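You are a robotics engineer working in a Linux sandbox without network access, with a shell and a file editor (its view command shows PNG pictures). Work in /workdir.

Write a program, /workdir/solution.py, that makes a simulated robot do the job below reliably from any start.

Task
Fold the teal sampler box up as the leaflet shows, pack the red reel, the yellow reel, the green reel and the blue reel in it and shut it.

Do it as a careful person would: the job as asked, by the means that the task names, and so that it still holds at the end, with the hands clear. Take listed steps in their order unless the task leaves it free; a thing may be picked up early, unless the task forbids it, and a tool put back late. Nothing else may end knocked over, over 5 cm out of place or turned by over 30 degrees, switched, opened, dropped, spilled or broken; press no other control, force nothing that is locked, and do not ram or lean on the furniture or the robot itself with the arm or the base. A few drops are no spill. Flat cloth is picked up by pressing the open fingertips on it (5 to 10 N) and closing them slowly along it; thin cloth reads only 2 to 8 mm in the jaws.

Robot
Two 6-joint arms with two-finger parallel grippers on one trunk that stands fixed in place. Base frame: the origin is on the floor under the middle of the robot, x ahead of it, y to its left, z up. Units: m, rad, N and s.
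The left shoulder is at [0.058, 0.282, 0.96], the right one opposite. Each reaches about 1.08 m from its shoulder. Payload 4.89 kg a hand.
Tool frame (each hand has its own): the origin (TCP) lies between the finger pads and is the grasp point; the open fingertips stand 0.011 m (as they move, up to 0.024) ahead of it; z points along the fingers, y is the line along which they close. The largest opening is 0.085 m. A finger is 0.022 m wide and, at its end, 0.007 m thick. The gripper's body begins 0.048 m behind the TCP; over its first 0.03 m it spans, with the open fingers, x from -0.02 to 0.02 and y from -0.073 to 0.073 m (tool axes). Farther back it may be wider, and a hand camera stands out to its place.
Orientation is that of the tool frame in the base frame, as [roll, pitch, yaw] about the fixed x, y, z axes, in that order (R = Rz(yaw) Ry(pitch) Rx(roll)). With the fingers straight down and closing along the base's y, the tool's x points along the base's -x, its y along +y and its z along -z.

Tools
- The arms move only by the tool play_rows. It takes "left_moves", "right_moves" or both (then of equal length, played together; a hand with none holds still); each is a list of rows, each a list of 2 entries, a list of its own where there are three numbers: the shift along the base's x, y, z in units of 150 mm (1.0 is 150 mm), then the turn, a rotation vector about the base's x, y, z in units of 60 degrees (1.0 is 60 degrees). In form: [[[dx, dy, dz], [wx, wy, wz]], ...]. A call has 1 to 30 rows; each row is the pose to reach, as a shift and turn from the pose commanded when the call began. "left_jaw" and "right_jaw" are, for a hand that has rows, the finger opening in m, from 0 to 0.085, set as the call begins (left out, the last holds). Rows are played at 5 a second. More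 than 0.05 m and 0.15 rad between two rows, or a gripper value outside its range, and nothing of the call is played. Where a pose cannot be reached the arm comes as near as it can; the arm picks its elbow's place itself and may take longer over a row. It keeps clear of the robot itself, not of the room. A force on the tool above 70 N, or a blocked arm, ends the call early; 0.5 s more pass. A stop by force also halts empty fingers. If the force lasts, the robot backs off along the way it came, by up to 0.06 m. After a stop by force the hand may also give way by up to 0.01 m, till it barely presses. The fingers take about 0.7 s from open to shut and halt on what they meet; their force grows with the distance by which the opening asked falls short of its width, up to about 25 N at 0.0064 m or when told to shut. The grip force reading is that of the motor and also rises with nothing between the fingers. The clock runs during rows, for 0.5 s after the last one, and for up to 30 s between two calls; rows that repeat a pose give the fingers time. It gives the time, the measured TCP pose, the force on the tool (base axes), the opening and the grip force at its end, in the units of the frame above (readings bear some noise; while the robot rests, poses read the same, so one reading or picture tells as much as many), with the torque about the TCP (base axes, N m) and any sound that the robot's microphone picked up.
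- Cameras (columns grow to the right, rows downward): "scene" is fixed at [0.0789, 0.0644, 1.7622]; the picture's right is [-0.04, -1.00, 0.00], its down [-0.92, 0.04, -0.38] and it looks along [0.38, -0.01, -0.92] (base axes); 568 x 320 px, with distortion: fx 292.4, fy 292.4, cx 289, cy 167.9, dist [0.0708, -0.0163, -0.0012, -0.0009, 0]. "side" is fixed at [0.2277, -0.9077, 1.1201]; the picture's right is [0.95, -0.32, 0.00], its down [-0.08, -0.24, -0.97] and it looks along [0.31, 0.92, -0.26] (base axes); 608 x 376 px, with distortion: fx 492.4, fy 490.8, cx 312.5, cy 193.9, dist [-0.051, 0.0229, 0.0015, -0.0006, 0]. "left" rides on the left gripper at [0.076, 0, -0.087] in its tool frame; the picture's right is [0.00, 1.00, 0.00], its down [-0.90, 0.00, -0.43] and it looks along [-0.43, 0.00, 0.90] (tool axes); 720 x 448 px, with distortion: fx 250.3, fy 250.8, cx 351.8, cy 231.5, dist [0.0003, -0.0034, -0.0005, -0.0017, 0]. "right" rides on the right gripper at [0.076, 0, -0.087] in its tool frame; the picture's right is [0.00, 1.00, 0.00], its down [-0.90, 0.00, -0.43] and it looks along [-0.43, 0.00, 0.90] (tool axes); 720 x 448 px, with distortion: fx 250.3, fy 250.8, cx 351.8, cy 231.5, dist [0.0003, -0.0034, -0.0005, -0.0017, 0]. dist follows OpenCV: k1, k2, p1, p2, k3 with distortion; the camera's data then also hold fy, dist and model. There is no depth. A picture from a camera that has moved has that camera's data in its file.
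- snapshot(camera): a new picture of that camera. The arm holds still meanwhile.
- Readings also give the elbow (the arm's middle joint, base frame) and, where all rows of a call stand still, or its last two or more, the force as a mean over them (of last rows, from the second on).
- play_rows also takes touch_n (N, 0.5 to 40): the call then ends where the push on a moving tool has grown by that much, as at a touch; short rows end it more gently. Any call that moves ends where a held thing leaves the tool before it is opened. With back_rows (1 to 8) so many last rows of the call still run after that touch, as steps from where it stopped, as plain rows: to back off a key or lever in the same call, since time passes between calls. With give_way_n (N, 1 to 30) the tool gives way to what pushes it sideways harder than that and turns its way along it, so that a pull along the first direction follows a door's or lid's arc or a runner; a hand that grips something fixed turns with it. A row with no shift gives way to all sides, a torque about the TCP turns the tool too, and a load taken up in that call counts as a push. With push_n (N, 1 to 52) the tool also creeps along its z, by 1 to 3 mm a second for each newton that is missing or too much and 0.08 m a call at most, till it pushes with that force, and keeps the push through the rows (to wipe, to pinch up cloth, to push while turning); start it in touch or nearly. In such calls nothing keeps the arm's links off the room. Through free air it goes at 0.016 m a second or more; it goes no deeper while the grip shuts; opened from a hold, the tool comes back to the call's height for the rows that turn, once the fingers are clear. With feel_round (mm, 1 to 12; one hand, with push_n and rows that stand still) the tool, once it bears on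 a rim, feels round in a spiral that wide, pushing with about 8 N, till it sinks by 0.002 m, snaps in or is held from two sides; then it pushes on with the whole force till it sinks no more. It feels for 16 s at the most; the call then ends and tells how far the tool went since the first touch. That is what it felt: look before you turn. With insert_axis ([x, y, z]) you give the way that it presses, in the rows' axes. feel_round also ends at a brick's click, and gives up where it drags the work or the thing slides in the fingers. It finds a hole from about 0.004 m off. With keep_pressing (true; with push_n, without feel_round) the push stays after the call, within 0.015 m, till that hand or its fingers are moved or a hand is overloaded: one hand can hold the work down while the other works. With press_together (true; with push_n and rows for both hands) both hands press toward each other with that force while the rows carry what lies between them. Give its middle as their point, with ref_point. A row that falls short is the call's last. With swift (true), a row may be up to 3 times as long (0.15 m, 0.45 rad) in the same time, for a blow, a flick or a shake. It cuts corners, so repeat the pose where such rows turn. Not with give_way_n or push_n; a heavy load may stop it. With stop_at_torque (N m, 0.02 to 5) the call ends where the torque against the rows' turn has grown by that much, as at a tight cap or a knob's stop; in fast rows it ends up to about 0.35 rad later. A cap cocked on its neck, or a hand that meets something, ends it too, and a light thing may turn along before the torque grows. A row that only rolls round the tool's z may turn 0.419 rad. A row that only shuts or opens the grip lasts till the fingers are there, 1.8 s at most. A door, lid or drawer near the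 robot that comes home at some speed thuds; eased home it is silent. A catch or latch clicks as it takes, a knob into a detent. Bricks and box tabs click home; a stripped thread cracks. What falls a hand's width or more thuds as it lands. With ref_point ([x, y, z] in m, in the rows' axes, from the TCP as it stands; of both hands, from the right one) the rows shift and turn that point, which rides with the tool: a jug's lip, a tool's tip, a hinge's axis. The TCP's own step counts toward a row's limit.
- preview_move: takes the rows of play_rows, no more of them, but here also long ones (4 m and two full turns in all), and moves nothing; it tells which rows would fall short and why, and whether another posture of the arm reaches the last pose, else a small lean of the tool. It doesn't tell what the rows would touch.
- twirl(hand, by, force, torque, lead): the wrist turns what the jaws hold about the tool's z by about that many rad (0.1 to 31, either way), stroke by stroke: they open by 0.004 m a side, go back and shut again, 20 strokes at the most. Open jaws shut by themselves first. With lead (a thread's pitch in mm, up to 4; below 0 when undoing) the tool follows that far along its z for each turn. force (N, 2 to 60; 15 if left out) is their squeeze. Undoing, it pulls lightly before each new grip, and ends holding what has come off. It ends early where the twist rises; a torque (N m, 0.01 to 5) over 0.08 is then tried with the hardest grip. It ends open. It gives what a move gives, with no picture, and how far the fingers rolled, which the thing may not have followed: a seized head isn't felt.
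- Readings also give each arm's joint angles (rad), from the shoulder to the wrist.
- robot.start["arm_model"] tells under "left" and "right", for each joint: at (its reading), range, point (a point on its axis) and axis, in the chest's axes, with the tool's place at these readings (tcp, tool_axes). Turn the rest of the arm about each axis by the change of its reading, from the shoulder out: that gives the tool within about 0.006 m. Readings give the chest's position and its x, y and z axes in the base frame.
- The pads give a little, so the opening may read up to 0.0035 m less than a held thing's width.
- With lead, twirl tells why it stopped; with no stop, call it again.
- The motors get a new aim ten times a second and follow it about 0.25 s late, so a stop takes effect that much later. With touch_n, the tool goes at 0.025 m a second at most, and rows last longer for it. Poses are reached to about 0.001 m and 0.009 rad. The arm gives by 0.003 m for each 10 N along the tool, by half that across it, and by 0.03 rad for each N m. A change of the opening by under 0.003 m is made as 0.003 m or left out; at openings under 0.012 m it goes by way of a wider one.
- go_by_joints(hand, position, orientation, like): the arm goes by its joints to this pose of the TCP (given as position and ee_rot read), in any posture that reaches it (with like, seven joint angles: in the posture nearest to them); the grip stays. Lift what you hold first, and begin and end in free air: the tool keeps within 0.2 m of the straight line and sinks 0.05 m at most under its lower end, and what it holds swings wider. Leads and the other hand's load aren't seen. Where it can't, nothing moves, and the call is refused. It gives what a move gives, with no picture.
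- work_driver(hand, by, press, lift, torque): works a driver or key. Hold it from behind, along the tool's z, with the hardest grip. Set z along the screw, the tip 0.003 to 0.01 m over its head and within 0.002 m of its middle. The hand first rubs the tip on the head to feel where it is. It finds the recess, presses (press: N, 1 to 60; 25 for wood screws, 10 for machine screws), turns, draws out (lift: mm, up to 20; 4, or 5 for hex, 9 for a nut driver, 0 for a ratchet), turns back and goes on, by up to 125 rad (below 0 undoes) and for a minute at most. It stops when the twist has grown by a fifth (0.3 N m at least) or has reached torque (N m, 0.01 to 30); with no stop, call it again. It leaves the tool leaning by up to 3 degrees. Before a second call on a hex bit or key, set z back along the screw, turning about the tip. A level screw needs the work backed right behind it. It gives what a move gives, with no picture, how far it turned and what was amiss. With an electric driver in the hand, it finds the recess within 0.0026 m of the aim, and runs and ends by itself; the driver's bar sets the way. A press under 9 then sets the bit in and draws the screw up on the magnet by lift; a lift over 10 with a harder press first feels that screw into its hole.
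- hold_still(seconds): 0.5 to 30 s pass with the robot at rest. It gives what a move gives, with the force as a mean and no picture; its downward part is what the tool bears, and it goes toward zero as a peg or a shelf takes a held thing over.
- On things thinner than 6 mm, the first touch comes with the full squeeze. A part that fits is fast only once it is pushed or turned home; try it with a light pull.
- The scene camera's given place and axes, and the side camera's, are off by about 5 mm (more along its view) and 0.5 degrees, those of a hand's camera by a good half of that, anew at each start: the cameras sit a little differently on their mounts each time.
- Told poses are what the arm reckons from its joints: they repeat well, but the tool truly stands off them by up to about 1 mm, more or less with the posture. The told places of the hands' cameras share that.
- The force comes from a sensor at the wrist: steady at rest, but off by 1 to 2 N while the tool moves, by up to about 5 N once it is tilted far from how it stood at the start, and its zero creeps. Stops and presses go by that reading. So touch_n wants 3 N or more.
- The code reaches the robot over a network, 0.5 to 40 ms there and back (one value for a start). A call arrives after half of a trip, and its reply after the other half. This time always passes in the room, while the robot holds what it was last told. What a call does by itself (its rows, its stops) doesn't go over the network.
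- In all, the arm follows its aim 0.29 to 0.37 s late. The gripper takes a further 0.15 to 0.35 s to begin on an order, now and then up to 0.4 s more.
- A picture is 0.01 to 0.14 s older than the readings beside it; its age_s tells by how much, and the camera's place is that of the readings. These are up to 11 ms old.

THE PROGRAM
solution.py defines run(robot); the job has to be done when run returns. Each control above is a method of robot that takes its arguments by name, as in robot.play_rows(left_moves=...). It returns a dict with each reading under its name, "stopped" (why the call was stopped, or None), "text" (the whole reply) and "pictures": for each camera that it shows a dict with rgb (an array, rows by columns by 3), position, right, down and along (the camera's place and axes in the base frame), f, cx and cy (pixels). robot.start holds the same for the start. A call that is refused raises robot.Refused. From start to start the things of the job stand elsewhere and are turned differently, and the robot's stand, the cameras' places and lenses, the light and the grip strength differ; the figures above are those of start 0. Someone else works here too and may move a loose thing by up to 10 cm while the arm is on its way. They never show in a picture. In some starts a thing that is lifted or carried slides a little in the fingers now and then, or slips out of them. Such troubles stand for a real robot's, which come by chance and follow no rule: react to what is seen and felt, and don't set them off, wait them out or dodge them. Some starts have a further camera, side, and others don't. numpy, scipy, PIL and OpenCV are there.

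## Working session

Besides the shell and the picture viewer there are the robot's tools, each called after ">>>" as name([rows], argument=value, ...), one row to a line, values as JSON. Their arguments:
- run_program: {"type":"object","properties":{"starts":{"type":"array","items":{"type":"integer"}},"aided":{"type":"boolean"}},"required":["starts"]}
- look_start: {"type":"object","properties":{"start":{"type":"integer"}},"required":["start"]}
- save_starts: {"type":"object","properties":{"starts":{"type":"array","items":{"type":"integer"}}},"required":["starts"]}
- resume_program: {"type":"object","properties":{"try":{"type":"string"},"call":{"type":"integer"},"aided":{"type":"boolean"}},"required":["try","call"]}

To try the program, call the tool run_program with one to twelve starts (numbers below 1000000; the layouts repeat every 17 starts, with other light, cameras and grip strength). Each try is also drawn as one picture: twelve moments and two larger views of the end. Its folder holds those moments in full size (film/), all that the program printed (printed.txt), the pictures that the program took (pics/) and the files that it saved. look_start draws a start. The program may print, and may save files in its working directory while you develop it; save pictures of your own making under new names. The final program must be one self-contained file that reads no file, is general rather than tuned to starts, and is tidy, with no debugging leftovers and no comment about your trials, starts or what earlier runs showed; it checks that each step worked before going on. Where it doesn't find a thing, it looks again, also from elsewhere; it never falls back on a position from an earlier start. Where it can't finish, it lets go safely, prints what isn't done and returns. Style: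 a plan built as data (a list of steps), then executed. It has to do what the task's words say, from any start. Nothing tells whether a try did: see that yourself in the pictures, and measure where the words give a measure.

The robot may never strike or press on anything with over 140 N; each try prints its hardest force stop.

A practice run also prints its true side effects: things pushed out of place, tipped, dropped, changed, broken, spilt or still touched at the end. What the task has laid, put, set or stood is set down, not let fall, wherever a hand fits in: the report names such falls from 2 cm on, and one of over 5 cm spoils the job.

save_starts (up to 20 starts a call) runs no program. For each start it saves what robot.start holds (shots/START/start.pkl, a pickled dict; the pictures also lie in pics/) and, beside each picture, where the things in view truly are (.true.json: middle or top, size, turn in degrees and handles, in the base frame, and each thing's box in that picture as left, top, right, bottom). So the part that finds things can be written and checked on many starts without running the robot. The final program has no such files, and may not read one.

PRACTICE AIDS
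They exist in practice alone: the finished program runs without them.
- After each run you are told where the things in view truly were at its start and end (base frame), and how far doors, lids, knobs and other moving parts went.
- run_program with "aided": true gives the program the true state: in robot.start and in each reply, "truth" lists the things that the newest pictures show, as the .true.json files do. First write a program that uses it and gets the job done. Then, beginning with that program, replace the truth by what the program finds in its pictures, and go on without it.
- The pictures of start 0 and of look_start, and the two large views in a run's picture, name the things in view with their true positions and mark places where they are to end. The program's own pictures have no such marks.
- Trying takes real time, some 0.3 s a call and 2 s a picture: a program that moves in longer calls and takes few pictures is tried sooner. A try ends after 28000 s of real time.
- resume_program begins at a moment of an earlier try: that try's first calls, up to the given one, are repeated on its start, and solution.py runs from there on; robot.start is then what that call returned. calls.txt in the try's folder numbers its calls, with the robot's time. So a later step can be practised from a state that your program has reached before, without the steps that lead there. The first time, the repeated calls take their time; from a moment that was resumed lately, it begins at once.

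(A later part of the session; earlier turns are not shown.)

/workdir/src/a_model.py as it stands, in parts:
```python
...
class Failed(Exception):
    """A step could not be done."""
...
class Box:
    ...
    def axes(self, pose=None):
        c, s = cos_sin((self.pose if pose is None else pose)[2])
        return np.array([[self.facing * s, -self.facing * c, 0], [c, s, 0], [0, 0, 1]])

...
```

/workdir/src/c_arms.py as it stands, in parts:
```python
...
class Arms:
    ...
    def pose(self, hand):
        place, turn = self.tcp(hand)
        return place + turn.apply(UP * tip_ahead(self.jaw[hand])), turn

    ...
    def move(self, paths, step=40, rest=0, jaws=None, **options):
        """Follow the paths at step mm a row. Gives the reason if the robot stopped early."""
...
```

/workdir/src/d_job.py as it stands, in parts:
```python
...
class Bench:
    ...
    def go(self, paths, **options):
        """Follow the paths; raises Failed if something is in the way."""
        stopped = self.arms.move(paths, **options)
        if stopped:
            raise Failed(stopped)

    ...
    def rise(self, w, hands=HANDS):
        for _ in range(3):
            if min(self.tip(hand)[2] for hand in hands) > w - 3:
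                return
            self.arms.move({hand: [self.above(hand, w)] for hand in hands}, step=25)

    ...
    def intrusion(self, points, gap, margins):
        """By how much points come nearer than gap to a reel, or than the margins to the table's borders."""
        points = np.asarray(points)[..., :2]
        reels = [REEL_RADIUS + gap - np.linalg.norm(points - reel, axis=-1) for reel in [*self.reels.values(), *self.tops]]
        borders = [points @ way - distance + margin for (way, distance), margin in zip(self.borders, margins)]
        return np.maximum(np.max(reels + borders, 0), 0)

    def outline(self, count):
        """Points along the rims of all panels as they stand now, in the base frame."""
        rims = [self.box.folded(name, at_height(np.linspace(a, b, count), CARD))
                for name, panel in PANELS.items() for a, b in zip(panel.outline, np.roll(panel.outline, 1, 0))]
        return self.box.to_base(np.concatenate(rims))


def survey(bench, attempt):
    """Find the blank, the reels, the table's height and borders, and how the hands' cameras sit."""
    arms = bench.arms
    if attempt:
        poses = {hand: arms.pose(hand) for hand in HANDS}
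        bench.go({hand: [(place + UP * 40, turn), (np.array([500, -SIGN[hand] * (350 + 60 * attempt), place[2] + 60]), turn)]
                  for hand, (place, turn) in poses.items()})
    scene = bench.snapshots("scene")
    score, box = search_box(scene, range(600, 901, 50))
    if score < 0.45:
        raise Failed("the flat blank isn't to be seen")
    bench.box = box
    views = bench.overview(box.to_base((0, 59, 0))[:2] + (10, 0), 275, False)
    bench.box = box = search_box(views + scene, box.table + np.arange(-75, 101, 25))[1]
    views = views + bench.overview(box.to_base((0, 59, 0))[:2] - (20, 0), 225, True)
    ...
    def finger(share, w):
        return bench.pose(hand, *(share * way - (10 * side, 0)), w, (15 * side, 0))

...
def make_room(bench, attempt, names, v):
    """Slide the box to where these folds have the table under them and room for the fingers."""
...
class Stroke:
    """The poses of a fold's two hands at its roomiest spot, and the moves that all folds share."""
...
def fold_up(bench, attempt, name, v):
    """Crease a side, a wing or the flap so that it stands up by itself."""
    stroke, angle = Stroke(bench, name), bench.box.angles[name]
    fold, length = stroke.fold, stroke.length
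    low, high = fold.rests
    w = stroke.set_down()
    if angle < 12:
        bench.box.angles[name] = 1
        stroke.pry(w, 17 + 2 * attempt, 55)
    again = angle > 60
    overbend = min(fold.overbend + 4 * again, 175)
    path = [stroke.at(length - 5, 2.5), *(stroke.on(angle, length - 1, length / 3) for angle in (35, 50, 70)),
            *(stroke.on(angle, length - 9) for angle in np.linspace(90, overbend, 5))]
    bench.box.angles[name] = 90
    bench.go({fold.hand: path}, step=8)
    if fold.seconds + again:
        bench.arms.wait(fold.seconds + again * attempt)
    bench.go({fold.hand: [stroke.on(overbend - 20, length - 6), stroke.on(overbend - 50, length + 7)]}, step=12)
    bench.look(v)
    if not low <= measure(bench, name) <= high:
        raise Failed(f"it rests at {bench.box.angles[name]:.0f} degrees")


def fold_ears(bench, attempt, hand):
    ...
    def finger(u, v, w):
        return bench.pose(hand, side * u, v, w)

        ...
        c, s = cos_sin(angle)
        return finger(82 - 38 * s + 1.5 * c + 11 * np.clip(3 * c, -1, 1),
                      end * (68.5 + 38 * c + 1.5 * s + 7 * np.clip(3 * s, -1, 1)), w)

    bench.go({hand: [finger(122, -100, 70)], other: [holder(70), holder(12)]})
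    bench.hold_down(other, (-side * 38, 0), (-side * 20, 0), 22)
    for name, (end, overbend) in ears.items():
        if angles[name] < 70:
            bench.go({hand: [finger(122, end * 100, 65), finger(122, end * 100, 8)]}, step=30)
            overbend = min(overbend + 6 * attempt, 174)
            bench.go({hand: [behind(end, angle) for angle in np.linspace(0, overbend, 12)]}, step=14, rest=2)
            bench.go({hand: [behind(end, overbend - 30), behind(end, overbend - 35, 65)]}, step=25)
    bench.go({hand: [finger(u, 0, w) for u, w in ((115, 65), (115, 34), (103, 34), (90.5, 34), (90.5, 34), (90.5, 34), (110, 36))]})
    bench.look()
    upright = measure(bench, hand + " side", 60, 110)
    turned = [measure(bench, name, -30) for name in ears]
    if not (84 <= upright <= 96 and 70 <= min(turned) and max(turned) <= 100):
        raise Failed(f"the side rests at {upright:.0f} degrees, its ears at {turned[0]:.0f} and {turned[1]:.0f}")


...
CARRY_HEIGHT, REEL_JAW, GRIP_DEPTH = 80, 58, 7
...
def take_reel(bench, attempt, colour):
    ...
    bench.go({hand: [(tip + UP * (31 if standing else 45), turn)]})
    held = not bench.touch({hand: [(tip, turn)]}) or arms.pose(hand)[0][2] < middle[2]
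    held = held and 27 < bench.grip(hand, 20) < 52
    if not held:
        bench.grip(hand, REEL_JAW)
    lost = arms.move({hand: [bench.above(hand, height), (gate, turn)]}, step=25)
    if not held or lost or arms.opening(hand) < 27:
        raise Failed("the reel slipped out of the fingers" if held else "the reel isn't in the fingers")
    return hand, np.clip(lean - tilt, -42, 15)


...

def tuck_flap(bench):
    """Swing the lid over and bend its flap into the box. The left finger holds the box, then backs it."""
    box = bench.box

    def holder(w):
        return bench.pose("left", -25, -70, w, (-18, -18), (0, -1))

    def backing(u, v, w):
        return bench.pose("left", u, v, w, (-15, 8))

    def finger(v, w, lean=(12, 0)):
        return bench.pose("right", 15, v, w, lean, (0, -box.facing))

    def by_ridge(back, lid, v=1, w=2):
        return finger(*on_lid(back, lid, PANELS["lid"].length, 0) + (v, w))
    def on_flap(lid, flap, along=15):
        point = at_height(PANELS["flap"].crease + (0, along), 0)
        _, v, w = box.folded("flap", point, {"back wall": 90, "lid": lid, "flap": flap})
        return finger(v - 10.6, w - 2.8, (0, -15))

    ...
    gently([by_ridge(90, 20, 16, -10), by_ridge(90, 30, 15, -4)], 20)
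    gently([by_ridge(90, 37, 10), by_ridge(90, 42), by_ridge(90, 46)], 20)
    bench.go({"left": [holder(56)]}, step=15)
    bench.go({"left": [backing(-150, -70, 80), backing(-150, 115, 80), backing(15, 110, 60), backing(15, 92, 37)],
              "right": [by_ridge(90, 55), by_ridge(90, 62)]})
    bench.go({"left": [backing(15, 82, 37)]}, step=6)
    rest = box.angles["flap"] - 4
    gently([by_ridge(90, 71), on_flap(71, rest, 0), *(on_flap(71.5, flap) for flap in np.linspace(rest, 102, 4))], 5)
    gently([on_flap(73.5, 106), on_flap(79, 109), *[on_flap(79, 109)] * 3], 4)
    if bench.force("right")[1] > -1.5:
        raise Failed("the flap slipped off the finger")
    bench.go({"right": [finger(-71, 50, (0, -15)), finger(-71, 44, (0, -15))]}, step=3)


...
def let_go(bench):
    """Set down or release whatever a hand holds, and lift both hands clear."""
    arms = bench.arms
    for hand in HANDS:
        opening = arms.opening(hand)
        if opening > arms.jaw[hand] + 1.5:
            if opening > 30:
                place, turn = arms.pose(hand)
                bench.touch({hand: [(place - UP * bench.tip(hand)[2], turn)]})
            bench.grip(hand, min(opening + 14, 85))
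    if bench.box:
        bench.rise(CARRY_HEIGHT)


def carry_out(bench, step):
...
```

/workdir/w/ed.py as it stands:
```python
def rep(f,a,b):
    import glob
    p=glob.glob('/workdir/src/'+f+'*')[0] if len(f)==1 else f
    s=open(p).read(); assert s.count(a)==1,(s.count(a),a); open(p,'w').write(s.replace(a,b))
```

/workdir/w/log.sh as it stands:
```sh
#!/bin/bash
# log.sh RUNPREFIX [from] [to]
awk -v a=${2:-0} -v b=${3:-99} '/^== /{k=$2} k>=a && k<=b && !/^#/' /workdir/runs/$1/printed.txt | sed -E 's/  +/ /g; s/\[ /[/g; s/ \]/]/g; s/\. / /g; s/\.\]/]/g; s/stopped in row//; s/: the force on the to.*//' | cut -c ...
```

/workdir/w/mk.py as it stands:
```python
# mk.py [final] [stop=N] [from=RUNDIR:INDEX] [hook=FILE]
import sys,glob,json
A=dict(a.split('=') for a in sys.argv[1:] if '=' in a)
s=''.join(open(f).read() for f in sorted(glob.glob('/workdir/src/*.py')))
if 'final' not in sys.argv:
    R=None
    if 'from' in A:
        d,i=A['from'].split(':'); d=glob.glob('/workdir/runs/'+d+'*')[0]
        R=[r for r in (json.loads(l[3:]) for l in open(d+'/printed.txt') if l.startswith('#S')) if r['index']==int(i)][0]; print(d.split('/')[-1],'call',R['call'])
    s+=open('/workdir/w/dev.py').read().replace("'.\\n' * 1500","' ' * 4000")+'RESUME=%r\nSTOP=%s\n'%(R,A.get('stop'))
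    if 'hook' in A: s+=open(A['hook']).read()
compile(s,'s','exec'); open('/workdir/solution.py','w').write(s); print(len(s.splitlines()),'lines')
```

>>> resume_program(try="039_start4", call=191, aided=true)

```text
start 4: the program ran to its end; ended at 414 s after 20 calls; force stops 0; side effects: none; picture: runs/040_start4/film.png
truly, at the start (base frame, m): teal sampler box middle [0.381, -0.18, 0.746], turned -101.0 degrees; red reel middle [0.276, 0.024, 0.761], turned 145.0 degrees; teal sampler box inside top [0.383, -0.181, 0.748], turned -101.0 degrees; yellow reel middle [0.361, 0.027, 0.761], turned -65.0 degrees; green reel middle [0.44, 0.063, 0.761], turned -92.0 degrees; blue reel middle [0.533, 0.056, 0.761], turned -36.0 degrees; teal sampler box right lid wing middle [0.545, -0.309, 0.746], turned to 0.0 degrees (shut 90.0, open 0.0); end board middle [0.515, 0.11, 0.765], turned 0.0 degrees; corner post middle [0.57, 0.185, 0.768], turned -90.0 degrees; corner post middle [0.57, 0.235, 0.768], turned -90.0 degrees; teal sampler box lid flap middle [0.644, -0.233, 0.746], turned to 0.0 degrees (shut 90.0, open 0.0); teal sampler box lid middle [0.561, -0.216, 0.746], turned to -0.0 degrees (shut 90.0, open 0.0); teal sampler box right back ear middle [0.453, -0.301, 0.746], turned to 0.0 degrees (shut 90.0, open 0.0); corner post middle [0.57, 0.285, 0.768], turned -90.0 degrees; side rail middle [0.62, 0.26, 0.753], turned -90.0 degrees; light switch rocker middle [0.886, -0.25, 1.143], turned to 7.0 degrees (shut -7.0, open 7.0)
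truly, at the end (base frame, m): teal sampler box middle [0.406, -0.17, 0.746], turned -99.0 degrees; red reel middle [0.378, -0.198, 0.764], turned -179.0 degrees; teal sampler box inside top [0.408, -0.17, 0.748], turned -99.0 degrees; yellow reel middle [0.433, -0.207, 0.764], turned -30.0 degrees; green reel middle [0.389, -0.133, 0.764], turned -80.0 degrees; blue reel middle [0.444, -0.143, 0.764], turned 23.0 degrees; teal sampler box left lid wing middle [0.422, -0.095, 0.775], turned to 93.7 degrees (shut 90.0, open 0.0); teal sampler box right back ear middle [0.464, -0.236, 0.769], turned to 89.5 degrees (shut 90.0, open 0.0); teal sampler box left side middle [0.419, -0.089, 0.769], turned to 89.1 degrees (shut 90.0, open 0.0); teal sampler box right lid wing middle [0.398, -0.245, 0.775], turned to 94.5 degrees (shut 90.0, open 0.0); teal sampler box right side middle [0.393, -0.25, 0.769], turned to 89.1 degrees (shut 90.0, open 0.0); teal sampler box left back ear middle [0.483, -0.125, 0.769], turned to 89.5 degrees (shut 90.0, open 0.0); teal sampler box lid middle [0.413, -0.171, 0.792], turned to 92.6 degrees (shut 90.0, open 0.0); teal sampler box back wall middle [0.478, -0.181, 0.769], turned to 87.2 degrees (shut 90.0, open 0.0); teal sampler box left front ear middle [0.347, -0.106, 0.769], turned to 89.6 degrees (shut 90.0, open 0.0); teal sampler box wall top middle [0.338, -0.159, 0.792], turned to 79.2 degrees (shut 90.0, open 0.0)
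truly, parts that move: teal sampler box right lid wing turns from 90 (shut) to 0 (open) degrees: 0 at the start, 0 to 170.7 on the way, 94.5 at the end; teal sampler box lid flap turns from 90 (shut) to 0 (open) degrees: 0 at the start, 0 to 124.6 on the way, 86.9 at the end; teal sampler box lid turns from 90 (shut) to 0 (open) degrees: -0 at the start, -3.3 to 92.6 on the way, 92.6 at the end; teal sampler box right back ear turns from 90 (shut) to 0 (open) degrees: 0 at the start, -55.2 to 163.9 on the way, 89.5 at the end; light switch rocker turns from -7 (shut) to 7 (open) degrees: 7 at the start, 7 to 7 on the way, 7 at the end; teal sampler box left back ear turns from 90 (shut) to 0 (open) degrees: 0 at the start, -50.1 to 165.9 on the way, 89.5 at the end; teal sampler box left side turns from 90 (shut) to 0 (open) degrees: 0 at the start, 0 to 152.1 on the way, 89.1 at the end; teal sampler box right side turns from 90 (shut) to 0 (open) degrees: -0 at the start, -0 to 153.5 on the way, 89.1 at the end
                                                                                                                                                                                                                                                                                                                                                                                                                                                                                                                                                                                                                                                                                                                                                                                                                                                                                                                                                                                                                                                                                                                                                                                                                                                                                                                                                                                                                          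                                                                                                                                                                                                                                                                                                                                                                                                                                                                                                                                                                                                                                                                                                                                                                                                                                                                                                                                                                                                                                                                                                                                                               DONE 414.3
```

```bash
cd /workdir; cat > w/l2.sh <<'E'
W=${W:-220} bash /workdir/w/log.sh $1 $2 $3 | sed -E 's/[RYGB]=\([^)]*\) //g; s/[lr][fb]e=[0-9.]* //g'
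E
bash w/l2.sh 040_start4 17 17
```

```text
== 17 shut the lid call 192 t 374.4
 193 tuck_flap:1171 l[-25 -70.5 53.9] F[-0.7 -0.5 0.2] r[13.9 247.8 81] F[-0.3 0.4 0.1] box=(405,-169,746,-99,0) fw=89.5 iw=99.6 l=7.3 
 194 tuck_flap:1173 l[-24.8 -69.7 48.8] F[-3.5 -2.2 22.3] 
 195 gently:1166 r[14.3 57.5 162.3] F[-0.6 1.7 -0.2] l=15.0 
 196 gently:1166 r[14.7 20.1 158.4] F[-1 2.5 0.3] box=(405,-170,749,-99,2) fw=90.5 l=26.9 
 197 gently:1166 r[14.8 -23.4 142.3] F[-0.7 1.4 1.3] box=(405,-170,746,-99,0) fw=89.5 l=44.4 
 198 tuck_flap:1178 l[-24.8 -70.6 56] F[-0.2 -0.4 -0.5] 
 199 tuck_flap:1179 l[14.9 91.5 37] F[0 0.9 0.2] r[14.8 -45.2 111.6] F[0.2 1.4 1.3] bw=90.5 l=61.1 
 200 tuck_flap:1181 l[14.6 81.5 37.3] F[-0.9 1.8 -0.7] 
 201 gently:1166 r[14.4 -69.9 72] F[0.2 -4.9 1.3] bw=89.4 l=73.0 lf=100.6 
 202 gently:1166 r[14.5 -70.5 54.3] F[-0.2 -5.2 1.1] l=80.4 lf=108.0 
 203 tuck_flap:1187 r[14.4 -71.8 48.1] F[0.6 -7.1 11.9] l=82.5 lf=104.6 
 204 shut_lid:1201 l[-45.2 -10.6 84.5] F[-0.4 0.5 -0.9] l=85.7 lf=91.5 
 205 shut_lid:1202 l[-45.2 -11.5 63.2] F[-0.5 -0.1 3.6] 
 206 shut_lid:1204 r[39.4 -100.5 89.4] F[-0.4 0.2 -0.8] l=86.9 lf=90.5 
 207 shut_lid:1205 l[-45.4 -11.1 53.3] F[0.2 -0.3 1.4] l=92.6 lf=86.9 
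 208 shut_lid:1206 l[-45.4 -11.3 74.9] F[-0.3 -0 -1.1] 
 209 hover:622 l[-121.7 29.9 169.7] F[0.3 0.4 -0.4] r[104.8 68.6 169.8] F[-0 0.2 -0.1] bw=87.2 
 lid 91.5 0.96 
 DONE 414.3
```

```bash
cd /workdir; cat > w/e.py <<'E'
exec(open('/workdir/w/ed.py').read())
rep('d','''    try:
        tuck_flap(bench)
    except Failed:
        bench.arms.move({"left": [(bench.arms.pose("left")[0] + (-150, 10, 12) @ bench.box.axes(), bench.arms.pose("left")[1])]})
        bench.rise(215)
        raise
''','''    tuck_flap(bench)
''')
rep('d','''        bench.rise(CARRY_HEIGHT)

''','''        bench.rise(max(CARRY_HEIGHT, bench.outline(2)[:, 2].max() - bench.box.table + 25))

''')
rep('d','on_flap(79, 109), *[on_flap(79, 109)] * 3]','*[on_flap(79, 109)] * 4]')
rep('d','-42, 15)\n','-35, 15)\n')
rep('d','''    bench.go({hand: [finger(u, 0, w) for u, w in ((115, 65), (115, 34), (103, 34), (90.5, 34), (90.5, 34), (90.5, 34), (110, 36))]})
''','''    bench.go({hand: [finger(115, 0, 65)] + [finger(u, 0, 37) for u in (115, 103, 90, 90, 90, 110)]})
''')
rep('d','''            bench.go({hand: [finger(122, end * 100, 65), finger(122, end * 100, 8)]}, step=30)
''','''            u, v = min(((122, 100), (122, 110), (117, 94), (110, 86)),
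                       key=lambda spot: bench.intrusion(finger(spot[0], end * spot[1], 0)[0], 16, (-200,)))
            bench.go({hand: [finger(u, end * v, 65), finger(u, end * v, 40)]}, step=30)
            if bench.arms.move({hand: [finger(u, end * v, 8)]}, step=5, touch_n=10):
                raise Failed("something is under the fingers")
''')
rep('d','''    stroke, angle = Stroke(bench, name), bench.box.angles[name]
''','''    if attempt:
        make_room(bench, attempt, [name], v)
    stroke, angle = Stroke(bench, name), bench.box.angles[name]
''')
E
python3 w/e.py; python3 w/mk.py
```

```text
1350 lines
```

>>> run_program(starts=[24,34,55,72,99,114,127,152,160,183], aided=true)

```text
start 24: the program ran to its end; ended at 234 s after 111 calls; force stops 0; side effects: none; picture: runs/041_start24/film.png
truly, at the start (base frame, m): teal sampler box middle [0.526, -0.167, 0.746], turned 70.0 degrees; red reel middle [0.286, 0.053, 0.761], turned -97.0 degrees; teal sampler box inside top [0.524, -0.166, 0.748], turned 70.0 degrees; yellow reel middle [0.355, 0.058, 0.761], turned -86.0 degrees; green reel middle [0.456, 0.023, 0.761], turned -82.0 degrees; blue reel middle [0.546, 0.002, 0.761], turned 173.0 degrees; light switch rocker middle [0.886, -0.25, 1.143], turned to 7.0 degrees (shut -7.0, open 7.0); teal sampler box inner wall middle [0.663, -0.217, 0.746], turned to 0.0 degrees (shut 90.0, open 0.0); teal sampler box left front ear middle [0.581, -0.298, 0.746], turned to -0.0 degrees (shut 90.0, open 0.0); teal sampler box wall top middle [0.639, -0.208, 0.746], turned to -0.0 degrees (shut 90.0, open 0.0); teal sampler box front wall middle [0.615, -0.199, 0.746], turned to -0.0 degrees (shut 90.0, open 0.0); sampler box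 leaflet middle [0.804, -0.08, 0.884], turned -90.0 degrees; corner post middle [0.57, 0.185, 0.768], turned -90.0 degrees; corner post middle [0.57, 0.235, 0.768], turned -90.0 degrees; teal sampler box left side middle [0.49, -0.265, 0.746], turned to 0.0 degrees (shut 90.0, open 0.0); teal sampler box right front ear middle [0.652, -0.102, 0.746], turned to -0.0 degrees (shut 90.0, open 0.0)
truly, at the end (base frame, m): teal sampler box middle [0.518, -0.155, 0.746], turned 59.0 degrees; red reel middle [0.284, 0.054, 0.761], turned -98.0 degrees; teal sampler box inside top [0.517, -0.155, 0.748], turned 59.0 degrees; yellow reel middle [0.354, 0.067, 0.761], turned -71.0 degrees; green reel middle [0.464, 0.028, 0.761], turned -84.0 degrees; blue reel middle [0.546, 0.002, 0.761], turned 173.0 degrees; teal sampler box inner wall middle [0.586, -0.195, 0.797], turned to 72.1 degrees (shut 90.0, open 0.0); teal sampler box right side middle [0.56, -0.084, 0.769], turned to 86.9 degrees (shut 90.0, open 0.0); teal sampler box right back ear middle [0.486, -0.07, 0.77], turned to 84.3 degrees (shut 90.0, open 0.0); teal sampler box left front ear middle [0.551, -0.238, 0.77], turned to 85.1 degrees (shut 90.0, open 0.0); teal sampler box wall top middle [0.604, -0.206, 0.786], turned to 35.2 degrees (shut 90.0, open 0.0); teal sampler box left side middle [0.476, -0.227, 0.769], turned to 87.1 degrees (shut 90.0, open 0.0); teal sampler box front wall middle [0.592, -0.199, 0.764], turned to 52.1 degrees (shut 90.0, open 0.0); teal sampler box right front ear middle [0.607, -0.145, 0.771], turned to 84.9 degrees (shut 90.0, open 0.0); teal sampler box left back ear middle [0.429, -0.169, 0.77], turned to 85.4 degrees (shut 90.0, open 0.0); teal sampler box back wall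 middle [0.437, -0.108, 0.747], turned to 0.0 degrees (shut 90.0, open 0.0)
truly, parts that move: light switch rocker turns from -7 (shut) to 7 (open) degrees: 7 at the start, 7 to 7 on the way, 7 at the end; teal sampler box inner wall turns from 90 (shut) to 0 (open) degrees: 0 at the start, 0 to 122.3 on the way, 72.1 at the end; teal sampler box left front ear turns from 90 (shut) to 0 (open) degrees: -0 at the start, -51.7 to 158.1 on the way, 85.1 at the end; teal sampler box wall top turns from 90 (shut) to 0 (open) degrees: -0 at the start, -0.1 to 62.5 on the way, 35.2 at the end; teal sampler box front wall turns from 90 (shut) to 0 (open) degrees: -0 at the start, -0.2 to 90.7 on the way, 52.1 at the end; teal sampler box left side turns from 90 (shut) to 0 (open) degrees: 0 at the start, 0 to 152.5 on the way, 87.1 at the end; teal sampler box right front ear turns from 90 (shut) to 0 (open) degrees: -0 at the start, -45.5 to 156.8 on the way, 84.9 at the end; teal sampler box right back ear turns from 90 (shut) to 0 (open) degrees: 0 at the start, -45.5 to 163.3 on the way, 84.3 at the end
                                                                                                                                                                                                                                                                                                                                                                                                                                                                                                                                                                                                                                                                                                                                                                                                                                                                                                                                                                                                                                                                                                                                                                                                                                                                                                                              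                                                                                                                                                                                                                                                                                                                                                                                                                                                                                                                                                                                                                                                                                                                                                                                                                                                                                                                                                                                                                                                                                                                                                                                                                    FAILED 6 fold the front wall up and lock it 234.1

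start 34: the program ran to its end; ended at 428 s after 220 calls; force stops 0; side effects: none; picture: runs/041_start34/film.png
truly, at the start (base frame, m): teal sampler box middle [0.426, -0.114, 0.746], turned -89.0 degrees; red reel middle [0.243, -0.002, 0.761], turned 136.0 degrees; teal sampler box inside top [0.428, -0.114, 0.748], turned -89.0 degrees; yellow reel middle [0.314, 0.056, 0.761], turned -95.0 degrees; green reel middle [0.459, 0.056, 0.761], turned -83.0 degrees; blue reel middle [0.562, 0.034, 0.761], turned -47.0 degrees; corner post middle [0.57, 0.185, 0.768], turned -90.0 degrees; end board middle [0.515, 0.11, 0.765], turned 0.0 degrees; corner post middle [0.57, 0.235, 0.768], turned -90.0 degrees; corner post middle [0.57, 0.285, 0.768], turned -90.0 degrees; side rail middle [0.62, 0.26, 0.753], turned -90.0 degrees; corner post middle [0.57, 0.335, 0.768], turned -90.0 degrees; side rail middle [0.668, 0.26, 0.753], turned -90.0 degrees; show tray middle [0.391, 0.26, 0.757], turned -90.0 degrees; teal sampler box right back ear middle [0.522, -0.216, 0.746], turned to 0.0 degrees (shut 90.0, open 0.0); teal sampler box right lid wing middle [0.614, -0.204, 0.746], turned to 0.0 degrees (shut 90.0, open 0.0)
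truly, at the end (base frame, m): teal sampler box middle [0.391, -0.148, 0.746], turned -86.0 degrees; red reel middle [0.372, -0.183, 0.764], turned -175.0 degrees; teal sampler box inside top [0.393, -0.148, 0.748], turned -86.0 degrees; yellow reel middle [0.428, -0.177, 0.764], turned -46.0 degrees; green reel middle [0.366, -0.117, 0.764], turned -57.0 degrees; blue reel middle [0.422, -0.112, 0.764], turned -21.0 degrees; teal sampler box right lid wing middle [0.401, -0.223, 0.775], turned to 94.2 degrees (shut 90.0, open 0.0); teal sampler box left lid wing middle [0.389, -0.072, 0.775], turned to 94.6 degrees (shut 90.0, open 0.0); teal sampler box right side middle [0.397, -0.23, 0.769], turned to 89.1 degrees (shut 90.0, open 0.0); teal sampler box left back ear middle [0.455, -0.086, 0.769], turned to 89.5 degrees (shut 90.0, open 0.0); teal sampler box left side middle [0.385, -0.066, 0.769], turned to 89.1 degrees (shut 90.0, open 0.0); teal sampler box right back ear middle [0.464, -0.199, 0.769], turned to 89.5 degrees (shut 90.0, open 0.0); teal sampler box lid middle [0.398, -0.147, 0.792], turned to 92.6 degrees (shut 90.0, open 0.0); teal sampler box back wall middle [0.463, -0.142, 0.769], turned to 87.2 degrees (shut 90.0, open 0.0); teal sampler box right front ear middle [0.327, -0.206, 0.769], turned to 89.6 degrees (shut 90.0, open 0.0); teal sampler box wall top middle [0.323, -0.153, 0.792], turned to 79.2 degrees (shut 90.0, open 0.0)
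truly, parts that move: teal sampler box right back ear turns from 90 (shut) to 0 (open) degrees: 0 at the start, -54.4 to 165.4 on the way, 89.5 at the end; teal sampler box right lid wing turns from 90 (shut) to 0 (open) degrees: 0 at the start, 0 to 170.5 on the way, 94.2 at the end; teal sampler box left back ear turns from 90 (shut) to 0 (open) degrees: 0 at the start, -48.4 to 166.8 on the way, 89.5 at the end; teal sampler box right side turns from 90 (shut) to 0 (open) degrees: 0 at the start, 0 to 153.3 on the way, 89.1 at the end; teal sampler box left side turns from 90 (shut) to 0 (open) degrees: 0 at the start, 0 to 151.6 on the way, 89.1 at the end; teal sampler box left lid wing turns from 90 (shut) to 0 (open) degrees: 0 at the start, 0 to 170.6 on the way, 94.6 at the end; teal sampler box back wall turns from 90 (shut) to 0 (open) degrees: -0 at the start, -0.6 to 90.5 on the way, 87.2 at the end; teal sampler box lid turns from 90 (shut) to 0 (open) degrees: 0 at the start, 0 to 92.6 on the way, 92.6 at the end
                                                                                                                                                                                                                                                                                                                                                                                                                                                                                                                                                                                                                                                                                                                                                                                                                                                                                                                                                                                                                                                                                                                                                                                                                                                                                                                                                                                                          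                                                                                                                                                                                                                                                                                                                                                                                                                                                                                                                                                                                                                                                                                                                                                                                                                                                                                                                                                                                                                                                                                                                                                                               DONE 427.8

start 55: the program ran to its end; ended at 462 s after 244 calls; force stops 0; side effects: none; picture: runs/041_start55/film.png
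truly, at the start (base frame, m): teal sampler box middle [0.381, -0.18, 0.746], turned -101.0 degrees; red reel middle [0.276, 0.024, 0.761], turned 145.0 degrees; teal sampler box inside top [0.383, -0.181, 0.748], turned -101.0 degrees; yellow reel middle [0.361, 0.027, 0.761], turned -65.0 degrees; green reel middle [0.44, 0.063, 0.761], turned -92.0 degrees; blue reel middle [0.533, 0.056, 0.761], turned -36.0 degrees; show tray leaflet middle [0.803, 0.375, 0.884], turned -90.0 degrees; side rail middle [0.668, 0.26, 0.753], turned -90.0 degrees; light switch rocker middle [0.886, -0.25, 1.143], turned to 7.0 degrees (shut -7.0, open 7.0); side rail middle [0.62, 0.26, 0.753], turned -90.0 degrees; corner post middle [0.57, 0.235, 0.768], turned -90.0 degrees; corner post middle [0.57, 0.285, 0.768], turned -90.0 degrees; corner post middle [0.57, 0.185, 0.768], turned -90.0 degrees; corner post middle [0.57, 0.335, 0.768], turned -90.0 degrees; end board middle [0.515, 0.11, 0.765], turned 0.0 degrees; teal sampler box lid flap middle [0.644, -0.233, 0.746], turned to 0.0 degrees (shut 90.0, open 0.0)
truly, at the end (base frame, m): teal sampler box middle [0.389, -0.158, 0.746], turned -101.0 degrees; red reel middle [0.36, -0.187, 0.764], turned 180.0 degrees; teal sampler box inside top [0.39, -0.158, 0.748], turned -101.0 degrees; yellow reel middle [0.415, -0.197, 0.764], turned -31.0 degrees; green reel middle [0.374, -0.122, 0.764], turned 6.0 degrees; blue reel middle [0.427, -0.132, 0.764], turned -26.0 degrees; teal sampler box left lid wing middle [0.407, -0.084, 0.775], turned to 93.8 degrees (shut 90.0, open 0.0); teal sampler box right back ear middle [0.445, -0.226, 0.769], turned to 89.5 degrees (shut 90.0, open 0.0); teal sampler box left side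 middle [0.404, -0.077, 0.769], turned to 89.1 degrees (shut 90.0, open 0.0); teal sampler box right lid wing middle [0.379, -0.233, 0.775], turned to 93.8 degrees (shut 90.0, open 0.0); teal sampler box right side middle [0.374, -0.238, 0.769], turned to 89.1 degrees (shut 90.0, open 0.0); teal sampler box left back ear middle [0.466, -0.115, 0.769], turned to 89.5 degrees (shut 90.0, open 0.0); teal sampler box lid middle [0.396, -0.159, 0.792], turned to 92.6 degrees (shut 90.0, open 0.0); teal sampler box back wall middle [0.46, -0.171, 0.769], turned to 87.2 degrees (shut 90.0, open 0.0); teal sampler box left front ear middle [0.331, -0.093, 0.769], turned to 89.6 degrees (shut 90.0, open 0.0); teal sampler box wall top middle [0.321, -0.145, 0.792], turned to 80.1 degrees (shut 90.0, open 0.0)
truly, parts that move: light switch rocker turns from -7 (shut) to 7 (open) degrees: 7 at the start, 7 to 7 on the way, 7 at the end; teal sampler box lid flap turns from 90 (shut) to 0 (open) degrees: 0 at the start, 0 to 124.2 on the way, 86.9 at the end; teal sampler box right back ear turns from 90 (shut) to 0 (open) degrees: 0 at the start, -56 to 158.3 on the way, 89.5 at the end; teal sampler box left back ear turns from 90 (shut) to 0 (open) degrees: 0 at the start, -50.9 to 165.8 on the way, 89.5 at the end; teal sampler box left side turns from 90 (shut) to 0 (open) degrees: 0 at the start, 0 to 152.3 on the way, 89.1 at the end; teal sampler box right lid wing turns from 90 (shut) to 0 (open) degrees: 0 at the start, 0 to 169.5 on the way, 93.8 at the end; teal sampler box right side turns from 90 (shut) to 0 (open) degrees: -0 at the start, -0 to 153.8 on the way, 89.1 at the end; teal sampler box back wall turns from 90 (shut) to 0 (open) degrees: -0 at the start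, -0.6 to 90.5 on the way, 87.2 at the end
                                                                                                                                                                                                                                                                                                                                                                                                                                                                                                                                                                                                                                                                                                                                                                                                                                                                                                                                                                                                                                                                                                                                                                                                                                                                                                                                                                                                                                                                                                                                                                                                                                                                                                                                                                                                                                                                                                                                                                                                                                                                                                                                                                                                                                                                                                                                                                                                                                                     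                                                                                                                                    DONE 462.1

start 72: the program ran to its end; ended at 434 s after 224 calls; force stops 0; side effects: none; picture: runs/041_start72/film.png
truly, at the start (base frame, m): teal sampler box middle [0.381, -0.181, 0.746], turned -101.0 degrees; red reel middle [0.276, 0.024, 0.761], turned 145.0 degrees; teal sampler box inside top [0.383, -0.181, 0.748], turned -101.0 degrees; yellow reel middle [0.361, 0.027, 0.761], turned -65.0 degrees; green reel middle [0.44, 0.063, 0.761], turned -92.0 degrees; blue reel middle [0.533, 0.055, 0.761], turned -37.0 degrees; end board middle [0.515, 0.11, 0.765], turned 0.0 degrees; corner post middle [0.57, 0.185, 0.768], turned -90.0 degrees; corner post middle [0.57, 0.235, 0.768], turned -90.0 degrees; corner post middle [0.57, 0.285, 0.768], turned -90.0 degrees; teal sampler box right lid wing middle [0.545, -0.309, 0.746], turned to 0.0 degrees (shut 90.0, open 0.0); side rail middle [0.62, 0.26, 0.753], turned -90.0 degrees; teal sampler box right back ear middle [0.453, -0.301, 0.746], turned to 0.0 degrees (shut 90.0, open 0.0); side rail middle [0.668, 0.26, 0.753], turned -90.0 degrees; corner post middle [0.57, 0.335, 0.768], turned -90.0 degrees; end board middle [0.33, 0.11, 0.765], turned 0.0 degrees
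truly, at the end (base frame, m): teal sampler box middle [0.404, -0.168, 0.746], turned -100.0 degrees; red reel middle [0.375, -0.196, 0.764], turned -180.0 degrees; teal sampler box inside top [0.405, -0.168, 0.748], turned -100.0 degrees; yellow reel middle [0.43, -0.206, 0.764], turned -31.0 degrees; green reel middle [0.387, -0.131, 0.764], turned -33.0 degrees; blue reel middle [0.443, -0.141, 0.764], turned -25.0 degrees; teal sampler box left lid wing middle [0.421, -0.094, 0.775], turned to 93.9 degrees (shut 90.0, open 0.0); teal sampler box right back ear middle [0.462, -0.235, 0.769], turned to 89.5 degrees (shut 90.0, open 0.0); teal sampler box left side middle [0.418, -0.087, 0.769], turned to 89.1 degrees (shut 90.0, open 0.0); teal sampler box right lid wing middle [0.395, -0.243, 0.775], turned to 94.3 degrees (shut 90.0, open 0.0); teal sampler box right side middle [0.39, -0.248, 0.769], turned to 89.1 degrees (shut 90.0, open 0.0); teal sampler box left back ear middle [0.481, -0.124, 0.769], turned to 89.5 degrees (shut 90.0, open 0.0); teal sampler box lid middle [0.411, -0.169, 0.792], turned to 92.5 degrees (shut 90.0, open 0.0); teal sampler box back wall middle [0.475, -0.18, 0.769], turned to 87.2 degrees (shut 90.0, open 0.0); teal sampler box left front ear middle [0.345, -0.104, 0.769], turned to 89.6 degrees (shut 90.0, open 0.0); teal sampler box wall top middle [0.336, -0.156, 0.792], turned to 79.3 degrees (shut 90.0, open 0.0)
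truly, parts that move: teal sampler box right lid wing turns from 90 (shut) to 0 (open) degrees: 0 at the start, 0 to 171.1 on the way, 94.3 at the end; teal sampler box right back ear turns from 90 (shut) to 0 (open) degrees: 0 at the start, -54.9 to 164.6 on the way, 89.5 at the end; teal sampler box left back ear turns from 90 (shut) to 0 (open) degrees: 0 at the start, -45.1 to 167 on the way, 89.5 at the end; teal sampler box left side turns from 90 (shut) to 0 (open) degrees: 0 at the start, 0 to 150.8 on the way, 89.1 at the end; teal sampler box right side turns from 90 (shut) to 0 (open) degrees: -0 at the start, -0 to 153.5 on the way, 89.1 at the end; teal sampler box back wall turns from 90 (shut) to 0 (open) degrees: -0 at the start, -0.6 to 90.6 on the way, 87.2 at the end; teal sampler box left lid wing turns from 90 (shut) to 0 (open) degrees: 0 at the start, 0 to 169 on the way, 93.9 at the end; teal sampler box lid turns from 90 (shut) to 0 (open) degrees: -0 at the start, -2.7 to 92.5 on the way, 92.5 at the end
                                                                                                                                                                                                                                                                                                                                                                                                                                                                                                                                                                                                                                                                                                                                                                                                                                                                                                                                                                                                                                                                                                                                                                                                                                                                                                                                                                                                        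                                                                                                                                                                                                                                                                                                                                                                                                                                                                                                                                                                                                                                                                                                                                                                                                                                                                                                                                                                                                                                                                                                                                                                                 DONE 434.2

start 99: the program ran to its end; ended at 502 s after 247 calls; force stops 0; side effects: none; picture: runs/041_start99/film.png
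truly, at the start (base frame, m): teal sampler box middle [0.426, -0.18, 0.746], turned -106.0 degrees; red reel middle [0.295, 0.013, 0.761], turned -83.0 degrees; teal sampler box inside top [0.427, -0.181, 0.748], turned -106.0 degrees; yellow reel middle [0.382, 0.003, 0.761], turned 134.0 degrees; green reel middle [0.614, -0.004, 0.761], turned -55.0 degrees; blue reel middle [0.461, 0.001, 0.761], turned -80.0 degrees; corner post middle [0.57, 0.185, 0.768], turned -90.0 degrees; corner post middle [0.57, 0.135, 0.768], turned -90.0 degrees; corner post middle [0.57, 0.235, 0.768], turned -90.0 degrees; side rail middle [0.62, 0.21, 0.753], turned -90.0 degrees; side rail middle [0.668, 0.21, 0.753], turned -90.0 degrees; corner post middle [0.57, 0.285, 0.768], turned -90.0 degrees; light switch rocker middle [0.886, -0.3, 1.143], turned to 7.0 degrees (shut -7.0, open 7.0); end board middle [0.515, 0.06, 0.765], turned 0.0 degrees; teal sampler box right lid wing middle [0.579, -0.321, 0.746], turned to 0.0 degrees (shut 90.0, open 0.0); teal sampler box lid flap middle [0.683, -0.253, 0.746], turned to 0.0 degrees (shut 90.0, open 0.0)
truly, at the end (base frame, m): teal sampler box middle [0.403, -0.182, 0.746], turned -104.0 degrees; red reel middle [0.369, -0.21, 0.764], turned -53.0 degrees; teal sampler box inside top [0.404, -0.183, 0.748], turned -104.0 degrees; yellow reel middle [0.426, -0.224, 0.764], turned 165.0 degrees; green reel middle [0.388, -0.145, 0.764], turned 42.0 degrees; blue reel middle [0.443, -0.158, 0.764], turned -74.0 degrees; teal sampler box lid flap middle [0.47, -0.199, 0.921], turned to 61.8 degrees (shut 90.0, open 0.0); teal sampler box lid middle [0.493, -0.205, 0.848], turned to 44.7 degrees (shut 90.0, open 0.0);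 teal sampler box right lid wing middle [0.458, -0.275, 0.849], turned to 92.3 degrees (shut 90.0, open 0.0); teal sampler box left lid wing middle [0.495, -0.126, 0.849], turned to 92.7 degrees (shut 90.0, open 0.0); teal sampler box wall top middle [0.336, -0.166, 0.792], turned to 78.5 degrees (shut 90.0, open 0.0); teal sampler box inner wall middle [0.34, -0.167, 0.771], turned to 100.4 degrees (shut 90.0, open 0.0); teal sampler box front wall middle [0.333, -0.165, 0.769], turned to 89.5 degrees (shut 90.0, open 0.0); teal sampler box right front ear middle [0.324, -0.217, 0.768], turned to 89.6 degrees (shut 90.0, open 0.0); teal sampler box back wall middle [0.486, -0.203, 0.764], turned to 51.2 degrees (shut 90.0, open 0.0); teal sampler box right back ear middle [0.457, -0.253, 0.768], turned to 87.9 degrees (shut 90.0, open 0.0)
truly, parts that move: light switch rocker turns from -7 (shut) to 7 (open) degrees: 7 at the start, 7 to 7 on the way, 7 at the end; teal sampler box right lid wing turns from 90 (shut) to 0 (open) degrees: 0 at the start, 0 to 169.5 on the way, 92.3 at the end; teal sampler box lid flap turns from 90 (shut) to 0 (open) degrees: 0 at the start, 0 to 122.1 on the way, 61.8 at the end; teal sampler box right back ear turns from 90 (shut) to 0 (open) degrees: 0 at the start, -55.4 to 167.1 on the way, 87.9 at the end; teal sampler box left back ear turns from 90 (shut) to 0 (open) degrees: 0 at the start, -53.4 to 166 on the way, 89.4 at the end; teal sampler box left side turns from 90 (shut) to 0 (open) degrees: 0 at the start, 0 to 153 on the way, 89.6 at the end; teal sampler box back wall turns from 90 (shut) to 0 (open) degrees: -0 at the start, -0.2 to 90.6 on the way, 51.2 at the end; teal sampler box right side turns from 90 (shut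) to 0 (open) degrees: 0 at the start, 0 to 153.6 on the way, 91.2 at the end
                                                                                                                                                                                                                                                                                                                                                                                                                                                                                                                                                                                                                                                                                                                                                                                                                                                                                                                                                                                                                                                                                                                                                                                                                                                                                                                                                                                                                                                                                                                                                                                                                                                                                                                                                                                                                                                                                                                                                                                                                                                                                                                                                                                                                                                                                                                                                                                                                  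                                                                                                                                                     FAILED 17 shut the lid 501.7

start 114: the program ran to its end; ended at 438 s after 219 calls; force stops 0; side effects: none; picture: runs/041_start114/film.png
truly, at the start (base frame, m): teal sampler box middle [0.344, -0.108, 0.746], turned -102.0 degrees; red reel middle [0.245, 0.096, 0.761], turned 162.0 degrees; teal sampler box inside top [0.346, -0.108, 0.748], turned -102.0 degrees; yellow reel middle [0.359, 0.107, 0.761], turned 148.0 degrees; green reel middle [0.464, 0.103, 0.761], turned -115.0 degrees; blue reel middle [0.595, 0.073, 0.761], turned -103.0 degrees; corner post middle [0.57, 0.285, 0.768], turned -90.0 degrees; corner post middle [0.57, 0.335, 0.768], turned -90.0 degrees; side rail middle [0.62, 0.31, 0.753], turned -90.0 degrees; corner post middle [0.57, 0.235, 0.768], turned -90.0 degrees; corner post middle [0.57, 0.385, 0.768], turned -90.0 degrees; side rail middle [0.668, 0.31, 0.753], turned -90.0 degrees; show tray leaflet middle [0.804, 0.425, 0.884], turned -90.0 degrees; teal sampler box lid flap middle [0.606, -0.164, 0.746], turned to 0.0 degrees (shut 90.0, open 0.0); light switch rocker middle [0.886, -0.2, 1.143], turned to 7.0 degrees (shut -7.0, open 7.0); end board middle [0.515, 0.16, 0.765], turned 0.0 degrees
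truly, at the end (base frame, m): teal sampler box middle [0.396, -0.11, 0.746], turned -102.0 degrees; red reel middle [0.364, -0.137, 0.764], turned -165.0 degrees; teal sampler box inside top [0.397, -0.11, 0.748], turned -102.0 degrees; yellow reel middle [0.42, -0.149, 0.764], turned 179.0 degrees; green reel middle [0.379, -0.073, 0.764], turned -106.0 degrees; blue reel middle [0.435, -0.085, 0.764], turned -95.0 degrees; teal sampler box left lid wing middle [0.416, -0.037, 0.774], turned to 94.7 degrees (shut 90.0, open 0.0); teal sampler box right back ear middle [0.451, -0.179, 0.769], turned to 89.5 degrees (shut 90.0, open 0.0); teal sampler box left side middle [0.413, -0.03, 0.769], turned to 89.2 degrees (shut 90.0, open 0.0); teal sampler box right lid wing middle [0.384, -0.185, 0.774], turned to 94.1 degrees (shut 90.0, open 0.0); teal sampler box right side middle [0.379, -0.19, 0.769], turned to 89.2 degrees (shut 90.0, open 0.0); teal sampler box left back ear middle [0.474, -0.069, 0.769], turned to 89.5 degrees (shut 90.0, open 0.0); teal sampler box lid middle [0.403, -0.111, 0.791], turned to 92.9 degrees (shut 90.0, open 0.0); teal sampler box back wall middle [0.467, -0.125, 0.769], turned to 87.2 degrees (shut 90.0, open 0.0); teal sampler box left front ear middle [0.34, -0.043, 0.769], turned to 89.6 degrees (shut 90.0, open 0.0); teal sampler box wall top middle [0.329, -0.095, 0.792], turned to 79.6 degrees (shut 90.0, open 0.0)
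truly, parts that move: teal sampler box lid flap turns from 90 (shut) to 0 (open) degrees: 0 at the start, 0 to 122.3 on the way, 86.7 at the end; light switch rocker turns from -7 (shut) to 7 (open) degrees: 7 at the start, 7 to 7 on the way, 7 at the end; teal sampler box right back ear turns from 90 (shut) to 0 (open) degrees: 0 at the start, -55.4 to 165.9 on the way, 89.5 at the end; teal sampler box left side turns from 90 (shut) to 0 (open) degrees: 0 at the start, 0 to 153.1 on the way, 89.2 at the end; teal sampler box left back ear turns from 90 (shut) to 0 (open) degrees: 0 at the start, -53.4 to 166.9 on the way, 89.5 at the end; teal sampler box right side turns from 90 (shut) to 0 (open) degrees: 0 at the start, 0 to 153.6 on the way, 89.2 at the end; teal sampler box right lid wing turns from 90 (shut) to 0 (open) degrees: 0 at the start, 0 to 169.7 on the way, 94.1 at the end; teal sampler box back wall turns from 90 (shut) to 0 (open) degrees: -0 at the start, -0.5 to 90.6 on the way, 87.2 at the end
                                                                                                                                                                                                                                                                                                                                                                                                                                                                                                                                                                                                                                                                                                                                                                                                                                                                                                                                                                                                                                                                                                                                                                                                                                                                                                                                                                                                                      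                                                                                                                                                                                                                                                                                                                                                                                                                                                                                                                                                                                                                                                                                                                                                                                                                                                                                                                                                                                                                                                                                                                                                                   DONE 437.9

start 127: the program ran to its end; ended at 442 s after 225 calls; force stops 0; side effects: none; picture: runs/041_start127/film.png
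truly, at the start (base frame, m): teal sampler box middle [0.368, -0.108, 0.746], turned -86.0 degrees; red reel middle [0.283, 0.112, 0.761], turned -91.0 degrees; teal sampler box inside top [0.37, -0.108, 0.748], turned -86.0 degrees; yellow reel middle [0.376, 0.09, 0.761], turned -69.0 degrees; green reel middle [0.596, 0.081, 0.761], turned 33.0 degrees; blue reel middle [0.503, 0.083, 0.761], turned -157.0 degrees; teal sampler box right lid wing middle [0.56, -0.189, 0.746], turned to 0.0 degrees (shut 90.0, open 0.0); corner post middle [0.57, 0.235, 0.768], turned -90.0 degrees; corner post middle [0.57, 0.285, 0.768], turned -90.0 degrees; end board middle [0.515, 0.16, 0.765], turned 0.0 degrees; teal sampler box right back ear middle [0.469, -0.206, 0.746], turned to 0.0 degrees (shut 90.0, open 0.0); teal sampler box lid middle [0.551, -0.096, 0.746], turned to -0.0 degrees (shut 90.0, open 0.0); teal sampler box lid flap middle [0.635, -0.09, 0.746], turned to 0.0 degrees (shut 90.0, open 0.0); corner post middle [0.57, 0.335, 0.768], turned -90.0 degrees; side rail middle [0.62, 0.31, 0.753], turned -90.0 degrees; side rail middle [0.668, 0.31, 0.753], turned -90.0 degrees
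truly, at the end (base frame, m): teal sampler box middle [0.384, -0.106, 0.746], turned -84.0 degrees; red reel middle [0.36, -0.143, 0.764], turned -40.0 degrees; teal sampler box inside top [0.385, -0.106, 0.748], turned -84.0 degrees; yellow reel middle [0.417, -0.136, 0.764], turned -18.0 degrees; green reel middle [0.354, -0.076, 0.764], turned 84.0 degrees; blue reel middle [0.411, -0.07, 0.764], turned -106.0 degrees; teal sampler box right lid wing middle [0.395, -0.181, 0.774], turned to 94.0 degrees (shut 90.0, open 0.0); teal sampler box left lid wing middle [0.38, -0.031, 0.774], turned to 95.2 degrees (shut 90.0, open 0.0); teal sampler box left back ear middle [0.446, -0.043, 0.769], turned to 89.5 degrees (shut 90.0, open 0.0); teal sampler box right side middle [0.392, -0.188, 0.769], turned to 89.1 degrees (shut 90.0, open 0.0); teal sampler box left side middle [0.375, -0.025, 0.769], turned to 89.1 degrees (shut 90.0, open 0.0); teal sampler box right back ear middle [0.457, -0.155, 0.769], turned to 89.5 degrees (shut 90.0, open 0.0); teal sampler box lid middle [0.391, -0.106, 0.791], turned to 92.8 degrees (shut 90.0, open 0.0); teal sampler box back wall middle [0.456, -0.099, 0.769], turned to 87.2 degrees (shut 90.0, open 0.0); teal sampler box right front ear middle [0.321, -0.166, 0.769], turned to 89.6 degrees (shut 90.0, open 0.0); teal sampler box wall top middle [0.315, -0.113, 0.792], turned to 79.1 degrees (shut 90.0, open 0.0)
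truly, parts that move: teal sampler box right lid wing turns from 90 (shut) to 0 (open) degrees: 0 at the start, 0 to 169.4 on the way, 94 at the end; teal sampler box right back ear turns from 90 (shut) to 0 (open) degrees: 0 at the start, -57.4 to 166.2 on the way, 89.5 at the end; teal sampler box lid turns from 90 (shut) to 0 (open) degrees: -0 at the start, -0.1 to 92.8 on the way, 92.8 at the end; teal sampler box lid flap turns from 90 (shut) to 0 (open) degrees: 0 at the start, 0 to 124.2 on the way, 86.7 at the end; teal sampler box left back ear turns from 90 (shut) to 0 (open) degrees: 0 at the start, -56.1 to 166.2 on the way, 89.5 at the end; teal sampler box right side turns from 90 (shut) to 0 (open) degrees: 0 at the start, 0 to 154.2 on the way, 89.1 at the end; teal sampler box left side turns from 90 (shut) to 0 (open) degrees: 0 at the start, 0 to 153.8 on the way, 89.1 at the end; teal sampler box left lid wing turns from 90 (shut) to 0 (open) degrees: 0 at the start, 0 to 171.3 on the way, 95.2 at the end
                                                                                                                                                                                                                                                                                                                                                                                                                                                                                                                                                                                                                                                                                                                                                                                                                                                                                                                                                                                                                                                                                                                                                                                                                                                                                                                                                                                                            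                                                                                                                                                                                                                                                                                                                                                                                                                                                                                                                                                                                                                                                                                                                                                                                                                                                                                                                                                                                                                                                                                                                                                                             DONE 441.8

start 152: the program ran to its end; ended at 432 s after 220 calls; force stops 0; side effects: none; picture: runs/041_start152/film.png
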